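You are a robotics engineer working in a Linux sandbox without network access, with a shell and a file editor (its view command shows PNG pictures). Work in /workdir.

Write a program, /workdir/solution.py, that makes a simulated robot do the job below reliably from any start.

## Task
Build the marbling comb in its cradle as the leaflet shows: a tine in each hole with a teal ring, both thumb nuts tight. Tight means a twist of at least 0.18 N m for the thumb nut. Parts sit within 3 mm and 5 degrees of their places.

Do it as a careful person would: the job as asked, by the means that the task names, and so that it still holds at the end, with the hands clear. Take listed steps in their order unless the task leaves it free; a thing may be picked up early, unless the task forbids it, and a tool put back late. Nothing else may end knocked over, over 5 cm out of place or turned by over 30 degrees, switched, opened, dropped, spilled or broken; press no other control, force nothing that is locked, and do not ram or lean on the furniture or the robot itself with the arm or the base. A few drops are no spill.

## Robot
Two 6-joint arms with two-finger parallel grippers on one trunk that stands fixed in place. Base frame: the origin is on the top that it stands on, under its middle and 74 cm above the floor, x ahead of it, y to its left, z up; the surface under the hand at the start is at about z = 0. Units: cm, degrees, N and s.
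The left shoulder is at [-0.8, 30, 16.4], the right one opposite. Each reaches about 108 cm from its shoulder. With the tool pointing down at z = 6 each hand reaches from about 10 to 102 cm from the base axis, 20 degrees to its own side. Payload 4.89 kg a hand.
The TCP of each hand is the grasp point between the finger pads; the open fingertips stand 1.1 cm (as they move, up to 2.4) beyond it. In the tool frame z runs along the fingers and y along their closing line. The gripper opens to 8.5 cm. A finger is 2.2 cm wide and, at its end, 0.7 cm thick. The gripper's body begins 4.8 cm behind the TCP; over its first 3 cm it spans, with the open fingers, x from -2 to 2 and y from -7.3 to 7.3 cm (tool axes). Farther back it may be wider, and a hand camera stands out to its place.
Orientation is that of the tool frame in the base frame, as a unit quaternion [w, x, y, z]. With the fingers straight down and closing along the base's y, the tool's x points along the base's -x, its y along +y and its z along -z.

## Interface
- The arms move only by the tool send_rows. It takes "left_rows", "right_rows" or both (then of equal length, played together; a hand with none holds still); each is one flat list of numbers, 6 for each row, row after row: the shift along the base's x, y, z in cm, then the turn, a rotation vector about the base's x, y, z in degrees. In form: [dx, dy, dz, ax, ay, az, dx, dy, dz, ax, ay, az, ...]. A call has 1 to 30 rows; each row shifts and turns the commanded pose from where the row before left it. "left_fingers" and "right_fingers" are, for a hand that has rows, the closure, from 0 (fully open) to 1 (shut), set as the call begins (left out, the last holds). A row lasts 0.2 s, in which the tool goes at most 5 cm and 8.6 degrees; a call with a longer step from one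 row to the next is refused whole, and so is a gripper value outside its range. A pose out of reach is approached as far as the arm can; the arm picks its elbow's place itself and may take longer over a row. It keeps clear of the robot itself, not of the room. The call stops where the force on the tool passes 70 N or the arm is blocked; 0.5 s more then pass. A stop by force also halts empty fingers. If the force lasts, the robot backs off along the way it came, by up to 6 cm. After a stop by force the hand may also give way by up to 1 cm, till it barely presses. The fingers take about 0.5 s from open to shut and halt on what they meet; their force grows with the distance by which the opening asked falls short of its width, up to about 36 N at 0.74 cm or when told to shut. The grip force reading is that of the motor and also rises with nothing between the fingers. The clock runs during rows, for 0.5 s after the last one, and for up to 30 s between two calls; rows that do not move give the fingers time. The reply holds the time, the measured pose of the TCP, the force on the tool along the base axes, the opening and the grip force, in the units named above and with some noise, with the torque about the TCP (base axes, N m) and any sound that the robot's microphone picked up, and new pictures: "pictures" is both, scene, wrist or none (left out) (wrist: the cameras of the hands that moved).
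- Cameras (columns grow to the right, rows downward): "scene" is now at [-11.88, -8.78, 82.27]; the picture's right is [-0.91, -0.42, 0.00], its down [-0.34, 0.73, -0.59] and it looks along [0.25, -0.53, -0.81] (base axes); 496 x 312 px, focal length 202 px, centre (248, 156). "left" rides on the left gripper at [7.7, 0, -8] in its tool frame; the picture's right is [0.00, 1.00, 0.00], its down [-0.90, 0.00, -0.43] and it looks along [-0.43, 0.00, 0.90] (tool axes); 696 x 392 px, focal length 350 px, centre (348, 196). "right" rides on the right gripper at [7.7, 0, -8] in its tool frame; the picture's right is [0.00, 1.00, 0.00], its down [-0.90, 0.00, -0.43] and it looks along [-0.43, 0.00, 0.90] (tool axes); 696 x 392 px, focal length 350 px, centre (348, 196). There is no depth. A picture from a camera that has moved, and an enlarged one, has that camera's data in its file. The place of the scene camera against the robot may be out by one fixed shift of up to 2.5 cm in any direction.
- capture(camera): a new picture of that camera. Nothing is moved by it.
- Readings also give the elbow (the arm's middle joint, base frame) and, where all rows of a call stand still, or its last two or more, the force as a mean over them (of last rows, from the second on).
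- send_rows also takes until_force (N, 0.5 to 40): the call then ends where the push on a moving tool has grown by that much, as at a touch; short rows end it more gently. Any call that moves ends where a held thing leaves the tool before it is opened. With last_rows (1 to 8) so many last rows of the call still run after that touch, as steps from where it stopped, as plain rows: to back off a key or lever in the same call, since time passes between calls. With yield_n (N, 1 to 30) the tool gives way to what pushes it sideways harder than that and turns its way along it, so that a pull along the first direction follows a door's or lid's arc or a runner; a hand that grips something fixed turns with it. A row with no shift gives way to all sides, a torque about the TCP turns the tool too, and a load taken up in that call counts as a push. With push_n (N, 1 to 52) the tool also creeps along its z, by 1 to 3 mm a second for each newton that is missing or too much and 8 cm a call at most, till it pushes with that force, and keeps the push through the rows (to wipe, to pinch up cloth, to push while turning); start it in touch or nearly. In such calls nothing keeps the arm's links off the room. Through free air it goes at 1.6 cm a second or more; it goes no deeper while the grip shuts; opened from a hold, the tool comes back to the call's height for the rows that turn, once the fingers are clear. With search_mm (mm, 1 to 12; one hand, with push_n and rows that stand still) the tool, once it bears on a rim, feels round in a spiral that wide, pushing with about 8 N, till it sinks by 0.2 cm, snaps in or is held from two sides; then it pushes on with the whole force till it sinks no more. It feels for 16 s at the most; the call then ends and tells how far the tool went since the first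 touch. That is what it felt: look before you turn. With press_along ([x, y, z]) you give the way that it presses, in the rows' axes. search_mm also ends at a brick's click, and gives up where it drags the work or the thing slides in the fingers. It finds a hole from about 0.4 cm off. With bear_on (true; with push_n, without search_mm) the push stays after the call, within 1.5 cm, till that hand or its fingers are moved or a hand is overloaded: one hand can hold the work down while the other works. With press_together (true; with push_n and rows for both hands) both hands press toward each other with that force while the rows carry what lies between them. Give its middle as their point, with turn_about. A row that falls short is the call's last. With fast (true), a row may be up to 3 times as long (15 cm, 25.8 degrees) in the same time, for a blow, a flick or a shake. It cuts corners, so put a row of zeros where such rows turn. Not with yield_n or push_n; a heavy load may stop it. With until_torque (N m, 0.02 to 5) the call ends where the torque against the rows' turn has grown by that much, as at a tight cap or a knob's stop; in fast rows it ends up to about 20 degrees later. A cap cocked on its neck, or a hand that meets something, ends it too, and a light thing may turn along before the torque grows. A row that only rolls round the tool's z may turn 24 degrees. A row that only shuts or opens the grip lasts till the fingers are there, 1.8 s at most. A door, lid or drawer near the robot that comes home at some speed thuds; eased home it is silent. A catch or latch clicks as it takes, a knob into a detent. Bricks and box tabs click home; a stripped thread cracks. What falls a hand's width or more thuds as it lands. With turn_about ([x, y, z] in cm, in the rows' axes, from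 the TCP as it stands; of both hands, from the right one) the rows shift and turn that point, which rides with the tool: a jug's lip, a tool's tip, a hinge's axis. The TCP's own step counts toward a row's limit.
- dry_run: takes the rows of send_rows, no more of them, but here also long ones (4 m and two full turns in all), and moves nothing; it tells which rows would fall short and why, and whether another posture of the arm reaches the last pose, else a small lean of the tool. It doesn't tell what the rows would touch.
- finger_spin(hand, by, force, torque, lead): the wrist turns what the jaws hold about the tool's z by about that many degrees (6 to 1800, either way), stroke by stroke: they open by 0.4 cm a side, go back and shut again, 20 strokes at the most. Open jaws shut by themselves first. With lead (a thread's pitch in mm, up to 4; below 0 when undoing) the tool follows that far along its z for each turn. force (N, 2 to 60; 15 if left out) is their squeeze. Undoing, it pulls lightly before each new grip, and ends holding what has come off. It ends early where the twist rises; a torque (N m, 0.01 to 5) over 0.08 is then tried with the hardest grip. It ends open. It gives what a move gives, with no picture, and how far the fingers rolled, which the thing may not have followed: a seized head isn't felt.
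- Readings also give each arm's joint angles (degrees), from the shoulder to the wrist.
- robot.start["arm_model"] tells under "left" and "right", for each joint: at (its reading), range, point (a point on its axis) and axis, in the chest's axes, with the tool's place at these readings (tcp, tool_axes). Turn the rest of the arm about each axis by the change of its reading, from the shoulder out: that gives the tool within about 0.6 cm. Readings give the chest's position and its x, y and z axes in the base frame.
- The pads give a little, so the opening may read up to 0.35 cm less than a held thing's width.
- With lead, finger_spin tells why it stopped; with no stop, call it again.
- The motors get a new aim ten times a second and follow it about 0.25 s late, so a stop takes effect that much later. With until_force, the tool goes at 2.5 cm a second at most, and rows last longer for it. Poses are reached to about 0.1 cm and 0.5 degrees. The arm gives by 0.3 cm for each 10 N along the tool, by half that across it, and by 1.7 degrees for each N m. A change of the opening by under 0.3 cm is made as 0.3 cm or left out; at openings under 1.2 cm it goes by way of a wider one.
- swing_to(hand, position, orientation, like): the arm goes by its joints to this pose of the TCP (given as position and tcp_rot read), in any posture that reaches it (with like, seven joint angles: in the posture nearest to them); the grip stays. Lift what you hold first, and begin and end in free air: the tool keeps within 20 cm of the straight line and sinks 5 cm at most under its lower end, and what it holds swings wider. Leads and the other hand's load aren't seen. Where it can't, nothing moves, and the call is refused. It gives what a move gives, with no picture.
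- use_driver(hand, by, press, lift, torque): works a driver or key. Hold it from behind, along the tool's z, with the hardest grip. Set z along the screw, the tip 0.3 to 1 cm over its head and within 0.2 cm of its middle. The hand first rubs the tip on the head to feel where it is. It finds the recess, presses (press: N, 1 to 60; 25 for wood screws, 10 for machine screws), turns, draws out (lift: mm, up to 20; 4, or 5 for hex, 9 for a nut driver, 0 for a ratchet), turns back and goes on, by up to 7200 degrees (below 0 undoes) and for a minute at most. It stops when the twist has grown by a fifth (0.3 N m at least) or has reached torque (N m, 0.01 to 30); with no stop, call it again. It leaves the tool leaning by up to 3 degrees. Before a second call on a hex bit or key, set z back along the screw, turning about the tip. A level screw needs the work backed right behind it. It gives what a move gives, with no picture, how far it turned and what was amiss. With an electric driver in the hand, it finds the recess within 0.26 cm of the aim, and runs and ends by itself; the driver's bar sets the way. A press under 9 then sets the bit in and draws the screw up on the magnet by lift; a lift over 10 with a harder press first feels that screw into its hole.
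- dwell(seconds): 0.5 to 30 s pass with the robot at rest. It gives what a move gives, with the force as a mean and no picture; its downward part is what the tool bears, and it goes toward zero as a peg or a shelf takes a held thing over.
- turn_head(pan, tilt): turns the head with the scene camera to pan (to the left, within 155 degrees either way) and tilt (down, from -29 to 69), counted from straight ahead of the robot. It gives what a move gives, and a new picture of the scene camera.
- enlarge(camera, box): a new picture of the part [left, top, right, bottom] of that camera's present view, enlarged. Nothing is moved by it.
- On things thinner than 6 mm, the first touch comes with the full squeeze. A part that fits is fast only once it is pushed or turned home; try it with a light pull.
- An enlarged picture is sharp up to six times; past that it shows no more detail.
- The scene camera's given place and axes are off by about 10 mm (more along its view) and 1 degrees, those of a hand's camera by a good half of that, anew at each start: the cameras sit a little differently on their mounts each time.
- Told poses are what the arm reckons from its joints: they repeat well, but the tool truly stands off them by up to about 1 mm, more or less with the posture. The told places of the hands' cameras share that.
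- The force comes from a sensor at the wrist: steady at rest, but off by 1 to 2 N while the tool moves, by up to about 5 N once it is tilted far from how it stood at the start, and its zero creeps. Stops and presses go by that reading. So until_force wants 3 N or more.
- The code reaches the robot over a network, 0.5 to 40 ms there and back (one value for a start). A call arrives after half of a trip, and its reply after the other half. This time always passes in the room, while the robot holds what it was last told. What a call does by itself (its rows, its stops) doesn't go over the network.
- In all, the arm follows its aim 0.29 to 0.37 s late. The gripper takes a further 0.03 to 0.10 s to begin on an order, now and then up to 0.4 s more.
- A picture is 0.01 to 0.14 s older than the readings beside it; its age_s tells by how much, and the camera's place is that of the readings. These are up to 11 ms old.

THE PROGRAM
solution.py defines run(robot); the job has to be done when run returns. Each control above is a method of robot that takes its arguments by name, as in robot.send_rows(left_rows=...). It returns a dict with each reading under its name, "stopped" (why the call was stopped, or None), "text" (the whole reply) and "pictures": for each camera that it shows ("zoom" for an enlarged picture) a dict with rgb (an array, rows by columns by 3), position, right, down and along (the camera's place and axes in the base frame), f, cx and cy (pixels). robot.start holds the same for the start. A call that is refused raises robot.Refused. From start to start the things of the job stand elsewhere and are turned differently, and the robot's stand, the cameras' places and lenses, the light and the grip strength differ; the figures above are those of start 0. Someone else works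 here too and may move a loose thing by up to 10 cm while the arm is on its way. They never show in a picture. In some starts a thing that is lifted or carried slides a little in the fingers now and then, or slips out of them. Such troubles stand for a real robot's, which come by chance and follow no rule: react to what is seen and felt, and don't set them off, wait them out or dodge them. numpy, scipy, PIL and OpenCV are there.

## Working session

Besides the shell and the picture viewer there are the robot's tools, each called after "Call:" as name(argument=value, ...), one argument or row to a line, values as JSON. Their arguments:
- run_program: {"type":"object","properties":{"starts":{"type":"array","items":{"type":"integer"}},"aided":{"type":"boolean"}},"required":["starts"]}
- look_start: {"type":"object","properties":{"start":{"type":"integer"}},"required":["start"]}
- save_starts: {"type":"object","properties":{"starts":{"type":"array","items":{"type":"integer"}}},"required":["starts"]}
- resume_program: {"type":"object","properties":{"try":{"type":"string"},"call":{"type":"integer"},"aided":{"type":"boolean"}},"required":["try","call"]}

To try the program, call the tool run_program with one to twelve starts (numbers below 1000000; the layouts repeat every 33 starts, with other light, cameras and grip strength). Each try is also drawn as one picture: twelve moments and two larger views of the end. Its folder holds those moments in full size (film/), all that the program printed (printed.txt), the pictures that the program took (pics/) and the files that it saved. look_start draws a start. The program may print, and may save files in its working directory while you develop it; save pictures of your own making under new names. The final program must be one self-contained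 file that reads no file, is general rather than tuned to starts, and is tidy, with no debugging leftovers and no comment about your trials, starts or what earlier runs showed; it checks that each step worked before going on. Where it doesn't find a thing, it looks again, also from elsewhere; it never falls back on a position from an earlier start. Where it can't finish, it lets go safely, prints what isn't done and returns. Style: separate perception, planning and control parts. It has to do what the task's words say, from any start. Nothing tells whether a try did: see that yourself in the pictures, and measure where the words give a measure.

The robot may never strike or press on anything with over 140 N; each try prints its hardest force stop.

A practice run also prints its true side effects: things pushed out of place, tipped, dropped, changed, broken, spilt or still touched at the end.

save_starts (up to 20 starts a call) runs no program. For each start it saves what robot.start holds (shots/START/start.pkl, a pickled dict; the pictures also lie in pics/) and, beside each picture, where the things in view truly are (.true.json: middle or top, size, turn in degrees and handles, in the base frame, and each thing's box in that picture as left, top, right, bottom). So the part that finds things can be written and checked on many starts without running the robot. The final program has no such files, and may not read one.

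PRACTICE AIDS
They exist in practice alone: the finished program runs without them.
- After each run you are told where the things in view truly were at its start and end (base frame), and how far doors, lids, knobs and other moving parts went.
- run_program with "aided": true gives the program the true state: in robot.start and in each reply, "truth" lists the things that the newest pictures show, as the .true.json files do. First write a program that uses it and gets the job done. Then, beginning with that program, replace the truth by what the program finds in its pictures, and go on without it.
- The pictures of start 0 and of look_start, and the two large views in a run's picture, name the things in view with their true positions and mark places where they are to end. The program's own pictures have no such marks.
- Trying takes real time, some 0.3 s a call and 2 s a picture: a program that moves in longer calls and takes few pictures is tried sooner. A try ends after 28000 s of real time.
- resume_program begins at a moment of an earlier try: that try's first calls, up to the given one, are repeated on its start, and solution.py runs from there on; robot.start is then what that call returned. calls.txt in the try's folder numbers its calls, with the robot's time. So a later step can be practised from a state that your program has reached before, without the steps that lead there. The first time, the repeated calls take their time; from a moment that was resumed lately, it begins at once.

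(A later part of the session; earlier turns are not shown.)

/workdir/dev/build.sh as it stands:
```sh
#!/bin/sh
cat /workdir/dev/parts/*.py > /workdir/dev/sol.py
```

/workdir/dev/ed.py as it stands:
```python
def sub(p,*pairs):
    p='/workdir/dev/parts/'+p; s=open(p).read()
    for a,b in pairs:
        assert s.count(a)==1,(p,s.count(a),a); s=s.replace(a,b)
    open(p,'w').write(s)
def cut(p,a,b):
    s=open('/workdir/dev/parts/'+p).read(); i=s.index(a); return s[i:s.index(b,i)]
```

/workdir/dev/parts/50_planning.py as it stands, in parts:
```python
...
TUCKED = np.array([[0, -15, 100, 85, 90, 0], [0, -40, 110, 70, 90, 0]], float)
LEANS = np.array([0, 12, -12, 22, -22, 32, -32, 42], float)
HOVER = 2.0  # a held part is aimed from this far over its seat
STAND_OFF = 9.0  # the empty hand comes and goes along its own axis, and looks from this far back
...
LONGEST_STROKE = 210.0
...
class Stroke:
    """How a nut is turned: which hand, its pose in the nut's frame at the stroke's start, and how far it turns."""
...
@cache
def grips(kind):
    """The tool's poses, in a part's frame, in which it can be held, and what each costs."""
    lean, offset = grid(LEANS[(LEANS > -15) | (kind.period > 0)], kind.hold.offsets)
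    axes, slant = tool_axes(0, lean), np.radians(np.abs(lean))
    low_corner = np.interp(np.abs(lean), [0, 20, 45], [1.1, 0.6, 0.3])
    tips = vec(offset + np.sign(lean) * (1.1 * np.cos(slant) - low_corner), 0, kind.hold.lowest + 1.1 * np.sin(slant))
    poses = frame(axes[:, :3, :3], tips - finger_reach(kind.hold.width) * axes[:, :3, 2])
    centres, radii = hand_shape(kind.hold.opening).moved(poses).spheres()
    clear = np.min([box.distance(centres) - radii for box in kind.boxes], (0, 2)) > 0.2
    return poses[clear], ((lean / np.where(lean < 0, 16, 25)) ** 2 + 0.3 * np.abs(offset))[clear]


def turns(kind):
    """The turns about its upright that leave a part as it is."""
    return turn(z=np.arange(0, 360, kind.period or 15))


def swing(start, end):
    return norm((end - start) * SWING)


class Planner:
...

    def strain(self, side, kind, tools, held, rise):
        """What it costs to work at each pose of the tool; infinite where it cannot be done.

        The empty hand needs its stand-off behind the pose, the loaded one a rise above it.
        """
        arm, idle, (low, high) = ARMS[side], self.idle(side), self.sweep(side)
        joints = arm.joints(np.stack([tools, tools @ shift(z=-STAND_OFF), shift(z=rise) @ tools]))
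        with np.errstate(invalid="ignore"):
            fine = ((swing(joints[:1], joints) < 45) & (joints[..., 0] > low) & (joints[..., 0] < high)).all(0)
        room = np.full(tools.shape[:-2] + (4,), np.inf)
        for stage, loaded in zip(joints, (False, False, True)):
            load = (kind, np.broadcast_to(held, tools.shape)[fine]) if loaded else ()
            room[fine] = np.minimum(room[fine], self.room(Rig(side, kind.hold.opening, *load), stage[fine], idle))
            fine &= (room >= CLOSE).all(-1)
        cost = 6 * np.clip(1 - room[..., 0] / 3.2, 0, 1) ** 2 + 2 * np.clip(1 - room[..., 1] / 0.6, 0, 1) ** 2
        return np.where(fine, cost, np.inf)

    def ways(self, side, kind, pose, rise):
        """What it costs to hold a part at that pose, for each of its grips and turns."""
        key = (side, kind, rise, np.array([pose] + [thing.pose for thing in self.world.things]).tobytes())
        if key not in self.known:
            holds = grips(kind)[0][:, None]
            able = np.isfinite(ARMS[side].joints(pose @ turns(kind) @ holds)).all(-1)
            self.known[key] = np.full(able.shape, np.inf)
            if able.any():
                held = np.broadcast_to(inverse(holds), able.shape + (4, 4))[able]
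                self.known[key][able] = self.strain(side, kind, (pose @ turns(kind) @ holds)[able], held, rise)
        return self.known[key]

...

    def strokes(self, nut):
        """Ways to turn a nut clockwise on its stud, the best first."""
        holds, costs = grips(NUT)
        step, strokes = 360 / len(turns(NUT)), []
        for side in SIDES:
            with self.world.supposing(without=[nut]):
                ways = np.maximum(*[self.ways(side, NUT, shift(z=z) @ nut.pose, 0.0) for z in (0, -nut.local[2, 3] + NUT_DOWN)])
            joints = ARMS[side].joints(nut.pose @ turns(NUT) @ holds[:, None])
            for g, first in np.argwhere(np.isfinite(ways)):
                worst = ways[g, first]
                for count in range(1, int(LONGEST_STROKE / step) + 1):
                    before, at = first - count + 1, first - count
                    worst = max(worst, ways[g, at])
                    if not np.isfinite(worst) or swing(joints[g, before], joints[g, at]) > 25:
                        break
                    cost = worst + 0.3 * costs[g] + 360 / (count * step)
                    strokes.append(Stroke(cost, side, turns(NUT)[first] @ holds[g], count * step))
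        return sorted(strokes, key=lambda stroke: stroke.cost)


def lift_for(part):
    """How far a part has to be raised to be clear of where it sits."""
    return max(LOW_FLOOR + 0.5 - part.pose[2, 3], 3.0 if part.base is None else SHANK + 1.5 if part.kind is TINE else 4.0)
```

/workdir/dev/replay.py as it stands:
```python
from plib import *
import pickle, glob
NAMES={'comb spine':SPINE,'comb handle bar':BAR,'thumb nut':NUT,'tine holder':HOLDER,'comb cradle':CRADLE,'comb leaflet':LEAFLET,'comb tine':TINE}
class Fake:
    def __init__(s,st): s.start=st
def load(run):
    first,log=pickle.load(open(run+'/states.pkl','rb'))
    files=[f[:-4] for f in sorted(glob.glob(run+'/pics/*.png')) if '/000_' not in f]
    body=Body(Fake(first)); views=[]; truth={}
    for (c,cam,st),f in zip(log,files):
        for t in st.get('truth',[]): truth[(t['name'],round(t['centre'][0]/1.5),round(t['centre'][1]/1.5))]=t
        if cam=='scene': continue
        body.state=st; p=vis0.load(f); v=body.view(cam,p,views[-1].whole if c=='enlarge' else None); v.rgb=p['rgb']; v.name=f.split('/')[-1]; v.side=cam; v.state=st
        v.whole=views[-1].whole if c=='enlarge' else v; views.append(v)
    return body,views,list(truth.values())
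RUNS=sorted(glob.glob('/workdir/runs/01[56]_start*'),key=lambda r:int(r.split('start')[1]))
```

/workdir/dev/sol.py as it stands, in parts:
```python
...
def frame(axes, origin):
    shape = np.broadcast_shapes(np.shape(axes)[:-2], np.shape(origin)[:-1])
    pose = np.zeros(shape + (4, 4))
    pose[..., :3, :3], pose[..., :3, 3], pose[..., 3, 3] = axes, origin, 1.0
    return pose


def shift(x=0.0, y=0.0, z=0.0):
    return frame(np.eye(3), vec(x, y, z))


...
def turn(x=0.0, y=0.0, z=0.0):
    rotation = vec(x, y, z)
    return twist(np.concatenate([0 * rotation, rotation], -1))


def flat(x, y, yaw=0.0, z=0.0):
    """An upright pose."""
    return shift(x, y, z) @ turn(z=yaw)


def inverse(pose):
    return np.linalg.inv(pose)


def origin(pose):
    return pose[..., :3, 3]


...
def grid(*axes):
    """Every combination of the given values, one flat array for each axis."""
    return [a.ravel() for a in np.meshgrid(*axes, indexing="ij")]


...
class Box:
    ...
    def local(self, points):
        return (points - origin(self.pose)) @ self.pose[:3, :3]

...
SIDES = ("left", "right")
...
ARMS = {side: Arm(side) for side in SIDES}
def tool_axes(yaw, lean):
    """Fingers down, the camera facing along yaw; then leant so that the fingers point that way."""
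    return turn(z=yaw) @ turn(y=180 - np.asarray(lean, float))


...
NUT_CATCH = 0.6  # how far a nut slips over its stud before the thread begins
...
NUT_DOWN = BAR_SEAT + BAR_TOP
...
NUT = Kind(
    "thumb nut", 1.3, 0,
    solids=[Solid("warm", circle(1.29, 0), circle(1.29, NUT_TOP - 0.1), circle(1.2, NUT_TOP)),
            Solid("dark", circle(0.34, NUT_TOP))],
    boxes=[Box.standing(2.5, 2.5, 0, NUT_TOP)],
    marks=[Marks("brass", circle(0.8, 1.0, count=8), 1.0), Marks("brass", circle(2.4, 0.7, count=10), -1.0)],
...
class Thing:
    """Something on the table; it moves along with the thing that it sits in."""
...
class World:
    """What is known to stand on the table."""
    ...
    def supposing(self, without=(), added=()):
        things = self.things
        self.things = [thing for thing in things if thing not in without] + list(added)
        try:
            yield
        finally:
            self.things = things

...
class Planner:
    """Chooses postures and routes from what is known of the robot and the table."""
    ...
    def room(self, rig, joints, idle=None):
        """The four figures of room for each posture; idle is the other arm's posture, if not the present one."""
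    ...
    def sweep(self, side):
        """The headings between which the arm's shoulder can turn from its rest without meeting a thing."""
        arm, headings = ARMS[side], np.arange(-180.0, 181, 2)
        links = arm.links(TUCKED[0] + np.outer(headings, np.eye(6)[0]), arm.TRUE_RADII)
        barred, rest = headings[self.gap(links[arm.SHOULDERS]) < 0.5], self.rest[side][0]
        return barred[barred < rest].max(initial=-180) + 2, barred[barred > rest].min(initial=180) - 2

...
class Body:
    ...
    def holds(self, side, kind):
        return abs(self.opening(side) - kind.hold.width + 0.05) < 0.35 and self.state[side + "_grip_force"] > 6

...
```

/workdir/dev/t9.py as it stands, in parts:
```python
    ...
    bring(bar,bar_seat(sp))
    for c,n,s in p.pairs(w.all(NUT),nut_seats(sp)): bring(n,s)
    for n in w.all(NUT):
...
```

```bash
cd /workdir; python3 - <<'E'
import pickle
s=pickle.load(open('shots/0/start.pkl','rb'))
m=s['arm_model']['right']
print(type(m), m.keys() if hasattr(m,'keys') else '')
for k,v in m.items(): print(k,v)
E
grep -n "swing_to" runs/*/calls.txt | head; grep -l "another posture\|other posture" -r runs/*/printed.txt runs/*/calls.txt | head; grep -h "posture" runs/*/printed.txt | cut -c1-400 | sort | uniq | head -8
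```

```text
<class 'dict'> dict_keys(['at', 'range', 'point', 'axis', 'slides', 'tcp', 'tool_axes'])
at [-39.45, -29.57, 0.0, 119.39, 90.05, 90.09, -39.45]
range [[-170.0, 170.0], [-95.0, 112.0], [0.0, 0.0], [2.0, 164.0], [-66.0, 273.0], [-170.0, 170.0], [-175.0, 175.0]]
point [[6.0, -42.0, 0.0], [14.77, -31.34, 0.0], [14.77, -31.34, 0.0], [-9.75, -28.13, 36.97], [20.52, -53.04, 37.09], [28.59, -43.23, 37.09], [36.33, -49.63, 27.13]]
axis [[0.0, 0.0, 1.0], [0.6354, 0.7722, 0.0], [0.0, 0.0, 0.0], [0.6354, 0.7722, 0.0], [-0.6354, -0.7722, 0.0], [-0.7722, 0.6354, -0.004], [0.0022, -0.0037, -1.0]]
slides [False, False, False, False, False, False, False]
tcp [36.36, -49.68, 12.93]
tool_axes [[-1.0, 0.0, -0.0022], [0.0, 1.0, -0.0037], [0.0022, -0.0037, -1.0]]
head left hand would fall short: row 24, 25, 26, 27, 28, 29, 30 (row 24: the arm would meet the robot's body; short by 0.9 cm and 0.0 degrees; no clear posture reaches the last pose from here; it does with the tool turned by [-8.0, 13.0, 0.0] degrees about the base axes) 80.37455439567566
head left hand would fall short: row 27, 28, 29, 30 (row 27: the arm would meet the robot's body; short by 0.5 cm and 0.0 degrees; no clear posture reaches the last pose from here) 83.94423985481262
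head left hand would fall short: row 28, 29, 30 (row 28: the arm would meet the robot's body; short by 0.4 cm and 0.0 degrees; no clear posture reaches the last pose from here) 76.90838575363159
head2 left hand would fall short: row 24, 25, 26, 27, 28, 29, 30 (row 24: the arm would meet the robot's body; short by 0.9 cm and 0.0 degrees; no clear posture reaches the last pose from here; it does with the tool turned by [7.0, 13.0, 0.0] degrees about the base axes) 87.0731053352356
other0 left hand would fall short: row 21, 22, 23, 24, 25, 26, 27, 28, 29, 30 (row 21: the arm would meet the other arm; short by 0.6 cm and 0.0 degrees; no clear posture reaches the last pose from here) 59.812183141708374
other0 left hand would fall short: row 22, 23, 24, 25, 26, 27, 28, 29, 30 (row 22: the arm would meet the other arm; short by 0.5 cm and 0.0 degrees; no clear posture reaches the last pose from here) 63.92631268501282
other0.7 left hand would fall short: row 19, 20, 21, 22, 23, 24, 25, 26, 27, 28, 29, 30 (row 19: the arm would meet the other arm; short by 0.5 cm and 0.0 degrees; no clear posture reaches the last pose from here) 68.98558974266052
other0.7 left hand would fall short: row 25, 26, 27, 28, 29, 30 (row 25: the arm would meet the other arm; short by 0.5 cm and 0.0 degrees; no clear posture reaches the last pose from here) 73.01775574684143
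```

```bash
cd /workdir/dev; cat > t10.py <<'E'
from replay import *
class B:
    def __init__(s): s.q=dict(left=np.array([0,-15,100,85,90,0.]),right=np.array([120,-15,100,85,90,0.]))
    def joints(s,side): return s.q[side]
    def opening(s,side): return 4.
    def pose(s,side): return ARMS[side].pose(s.q[side])
for cy in(-36,-41,-46):
    w=World(); c=Thing(CRADLE,flat(20.5,cy,90)); sp=Thing(SPINE,shift(z=4.8),c); w.things=[c,sp,Thing(BAR,shift(z=2.4),sp),Thing(LEAFLET,flat(52,-38,-90))]
    b=B(); p=Planner(b,w); p.rest=dict(b.q); print(cy,p.sweep('right'),p.sweep('left'))
    nut=flat(20.5,cy-10.4,0,8.4)
    for side in SIDES:
        arm=ARMS[side]; lo,hi=p.sweep(side)
        for lean in (-42,-32,12,22,32,42,52,60):
            ax=tool_axes(0,lean); sl=np.radians(abs(lean))
            g=frame(ax[:3,:3],vec(np.sign(lean)*(1.1*np.cos(sl)-.3),0,.25+1.1*np.sin(sl))-2.39*ax[:3,2])
            T=nut@turn(z=np.arange(-180,180,7.5))@g; q=arm.joints(T); r=p.room(Rig(side,3.8),q); s=''
            for k in range(len(q)):
                if np.isnan(q[k]).any(): s+='.'
                elif q[k,2]<14: s+='e'
                elif abs(q[k,4]-90)>60: s+='5'
                elif abs(q[k,5])>173: s+='6'
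                elif not lo<q[k,0]<hi: s+='H'
                elif r[k,0]<0: s+='k'
                elif r[k,1]<.12: s+='c'
                else: s+=str(min(9,int(r[k,0]))) .replace('5','4').replace('6','4')
            if set(s)-set('.H'): print(side[0],f'{lean:3d}',s)
E
python3 t10.py
```

```text
-36 (np.float64(-40.0), np.float64(178.0)) (np.float64(-178.0), np.float64(178.0))
l -42 kk........................14444433211066kkkkkkkk
l -32 kk........................144443322110660kkkkkkk
l  12 .e1111111110000kkkkkkkkkkke.....................
l  22 .e133333221111100kkkkkkkkk......................
l  32 ..144443322110000kkkkkkkkk......................
l  42 ..144444332ccckkkkkkkkkkkk......................
l  52 ..12222333cccckkkkkkkkkkkk......................
l  60 ..e0cccccccccckkkkkkkkkkke......................
r -42 .....HHHHHHHHHHHHHHHHHH3444444432210kkkk........
r -32 ......HHHHHHHHHHHHHHHHHH244333221100kkk.........
r  12 HHHHHHHHHHHHHH................HHHHHH6666HHHHHHHH
r  22 HH111000kkkkHH................6HHHH66666HHHHHHHH
r  32 244333221100kkk...............66666666666HHHHHHH
r  42 44444443221ckkkk.............6666666666666HHHHH3
r  52 4444444433cckkkkk...........H66666666666666HHH24
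r  60 4444ccccccccckkkkk.........k6666666666666666HH34
-41 (np.float64(-52.0), np.float64(178.0)) (np.float64(-178.0), np.float64(178.0))
l -42 ............................244443221166kkkkkkke
l -32 ............................024333221066kkkkkkk.
l  12 .........ekkkkkkkee.............................
l  22 .....e1211100kkkkkkkkk..........................
l  32 ....02433322100kkkkkkkk.........................
l  42 ....2444432ccc0kkkkkkkke........................
l  52 ....222343ccccckkkkkkkkk........................
l  60 ...ecccccccccckkkkkkkkkk........................
r -42 ..HHHHHHHHHHHHHHHHHHH2444444444431kkkk..........
r -32 ...HHHHHHHHHHHHHHHHHHH134444443320kkk...........
r  12 HHHHHHHHHHHHHHHH........HHHHHHHHHHHH666HHHHHHHHH
r  22 H123220kkkHHH..............HHHHHHHH6666HHHHHHHHH
r  32 4444443320kkk..............HHHHHHHH66666HHHHHH13
r  42 4444444431kkkk............66HHHHHH666666HHHHH244
r  52 7744443322kkkkk..........k666666666666666HHHH344
r  60 7444ccccccckkk...........k6666666666666666HH2444
-46 (np.float64(-70.0), np.float64(178.0)) (np.float64(-178.0), np.float64(178.0))
l -42 ..............................1333210k66kkkkk...
l -32 ...............................02110kk66kkkk....
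l  22 ...........eekee................................
l  32 .......02110kkkkkkkk............................
l  42 ......13332cckkkkkkkk...........................
l  52 .....02344ccckkkkkkkke..........................
l  60 .....cccccccckkkkkkkkk..........................
r -42 HHHHHHHHHHHHHHHHH1223444774444431kkkk...........
r -32 HHHHHHHHHHHHHHHHHH222234447774431kkkH...........
r  12 HH11HHHHHHHHHHHHHHHHHHHHHHHHHHHHHHHH66HHHHHHHHHH
r  22 2333333320kHHH.........HHHHHHHHHHHH6666HHHH12222
r  32 447774431kkkH...........HHHHHHHHHHH6666HHH222234
r  42 774444431kkkk...........HHHHHHHHHH666666H1223444
r  52 444443221kkkk...........6HHHHHHHH6666666H2223477
r  60 4443ccccckkk...........666HHHHHH6666666660134477
```

```bash
cd /workdir/dev; python3 - <<'E'
from ed import *
P='50_planning.py'
sub(P,("LEANS = np.array([0, 12, -12, 22, -22, 32, -32, 42], float)","LEANS = np.array([0, 12, -12, 22, -22, 32, -32, 42, -42, 52], float)"),
(cut(P,'@cache\ndef grips','    axes, slant'),'''@cache
def grips(kind, to_carry=True):
    """The tool's poses, in a part's frame, in which it can be held, and what each costs.

    A round part is carried only so that the camera sees past it to its seat.
    """
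    lean, offset = grid(LEANS[(LEANS > -15) | (kind.period > 0) | (not to_carry)], kind.hold.offsets)
'''),
("def strain(self, side, kind, tools, held, rise):","def strain(self, side, kind, tools, held, rise, stand_off=STAND_OFF):"),
("tools @ shift(z=-STAND_OFF), shift","tools @ shift(z=-stand_off), shift"),
(cut(P,"            holds = grips(kind)[0][:, None]\n","        return self.known[key]"),'''            holds = grips(kind)[0][:, None]
            self.known[key] = self.strain(side, kind, pose @ turns(kind) @ holds, inverse(holds), rise)
'''),
(cut(P,"    def strokes(self, nut):","def lift_for"),'''    def strokes(self, nut):
        """Ways to turn a nut clockwise on its stud, the best first."""
        (holds, costs), step, strokes = grips(NUT, to_carry=False), 7.5, []
        down = nut.base.pose @ shift(*origin(nut.local)[:2], NUT_DOWN)
        axes = turn(z=-np.arange(0, 360, step)) @ holds[:, None]
        for side in SIDES:
            with self.world.supposing(without=[nut]):
                turning, coming = (self.strain(side, NUT, down @ axes, inverse(holds[:, None]), NUT_CATCH, back)
                                   for back in (0.0, STAND_OFF))
            joints = ARMS[side].joints(down @ axes)
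            smooth = np.nan_to_num(swing(joints, np.roll(joints, 1, 1)), nan=99) < 15
            worst = turning
            for count in range(1, int(LONGEST_STROKE / step) + 1):
                worst = np.maximum(worst, np.roll(np.where(smooth, turning, np.inf), -count, 1))
                totals = np.maximum(worst, np.roll(coming, -(count // 2), 1)) + 0.3 * costs[:, None] + 300 / (count * step)
                strokes += [Stroke(totals[g, t], side, inverse(nut.pose) @ shift(z=nut.local[2, 3] - NUT_DOWN) @ down @ axes[g, t], count * step)
                            for g, t in enumerate(totals.argmin(1)) if np.isfinite(totals[g, t])]
        return sorted(strokes, key=lambda stroke: stroke.cost)


'''))
E
sed -i 's/    for c,n,s in p.pairs(w.all(NUT),nut_seats(sp)): bring(n,s)/    for c,n,s in p.pairs(w.all(NUT),nut_seats(sp))[::-1]: bring(n,s); n.local=shift(z=-.6)@n.local/' t9.py
sh build.sh; export OMP_NUM_THREADS=1; (python3 t9.py 0 2 > /tmp/a.txt 2>&1 &  python3 t9.py 1 2 > /tmp/b.txt 2>&1; wait); cat /tmp/a.txt /tmp/b.txt | sed 's/ine:[lr][0-9-]*\/[012].[0-9] //g'
```

```text
0 -46 [0, 120] ine:l12/3.9 bar:r0/3.9> bar:l12/3.0 nut:r42/4.2 nut:l12/1.0 stroke:l0/210/2.3 stroke:r22/98/5.0 6s
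2 -41 [0, 120] ine:l12/3.2 bar:r42/4.6 nut:r22/1.7 nut:l0/0.8 stroke:l12/210/1.8 stroke:r42/75/5.4 5s
4 -36 [0, 120] bar:r32/2.4 nut:r22/1.6 nut:l22/1.2 stroke:l12/210/1.8 stroke:r42/68/5.5 6s
6 -41 [0, 120] ine:l12/3.2 ferry:r/4.1 bar:l22/2.1 nut:r32/2.5 nut:l0/0.8 stroke:l12/210/1.8 stroke:r52/90/5.4 6s
8 -41 [0, 120] ine:l12/3.1 bar:r42/4.5 nut:r22/1.7 nut:l12/1.0 stroke:r42/75/5.4 stroke:l12/210/1.8 5s
10 -41 [0, 120] ine:l12/3.1 bar:l32/2.7 nut:r22/1.8 nut:l0/0.7 stroke:r42/75/5.4 stroke:l12/210/1.8 5s
12 -41 [0, 120] ine:l12/3.2 bar:l22/2.2 nut:r42/4.5 nut:l0/0.8 stroke:l12/210/1.8 stroke:r52/90/5.4 5s
14 -46 [0, 120] ine:l12/4.1 bar:l32/5.4 nut:r22/1.7 nut:l0/0.8 stroke:l12/158/2.4 stroke:r22/98/5.0 5s
1 -41 [0, 120] ine:l12/3.3 bar:r42/4.7 nut:r22/1.4 nut:l0/0.9 stroke:l12/210/1.8 stroke:r42/68/5.5 6s
3 -41 [0, 120] ferry:r/3.2 bar:r42/5.0 nut:r22/1.7 nut:l0/0.7 stroke:r52/90/5.2 stroke:l12/210/1.8 6s
5 -41 [0, 120] ine:l12/3.0 bar:l22/2.0 nut:r22/1.7 nut:l0/0.8 stroke:r52/90/5.3 stroke:l12/210/1.8 6s
7 -36 [0, 120] bar:r32/2.6 nut:r32/2.5 nut:l0/0.8 stroke:r42/68/5.5 stroke:l12/210/1.8 6s
9 -41 [0, 120] ine:l12/3.0 ferry:r/4.1 bar:r42/4.5 nut:r32/2.5 nut:l0/0.9 stroke:r52/90/5.3 stroke:l12/210/1.8 6s
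11 -41 [0, 120] ferry:r/5.4 bar:l22/2.1 nut:r42/3.7 nut:l0/0.8 stroke:l12/210/1.8 stroke:r52/90/5.3 6s
13 -41 [0, 120] ferry:r/8.6 bar:l32/2.6 nut:r32/2.5 nut:l0/0.9 stroke:l12/210/1.8 stroke:r52/90/5.3 6s
23 20 [135, -75] bar:l0/0.4 nut:l0/1.1 nut:l0/0.8 stroke:l12/210/1.8 stroke:r12/210/1.8 8s
```

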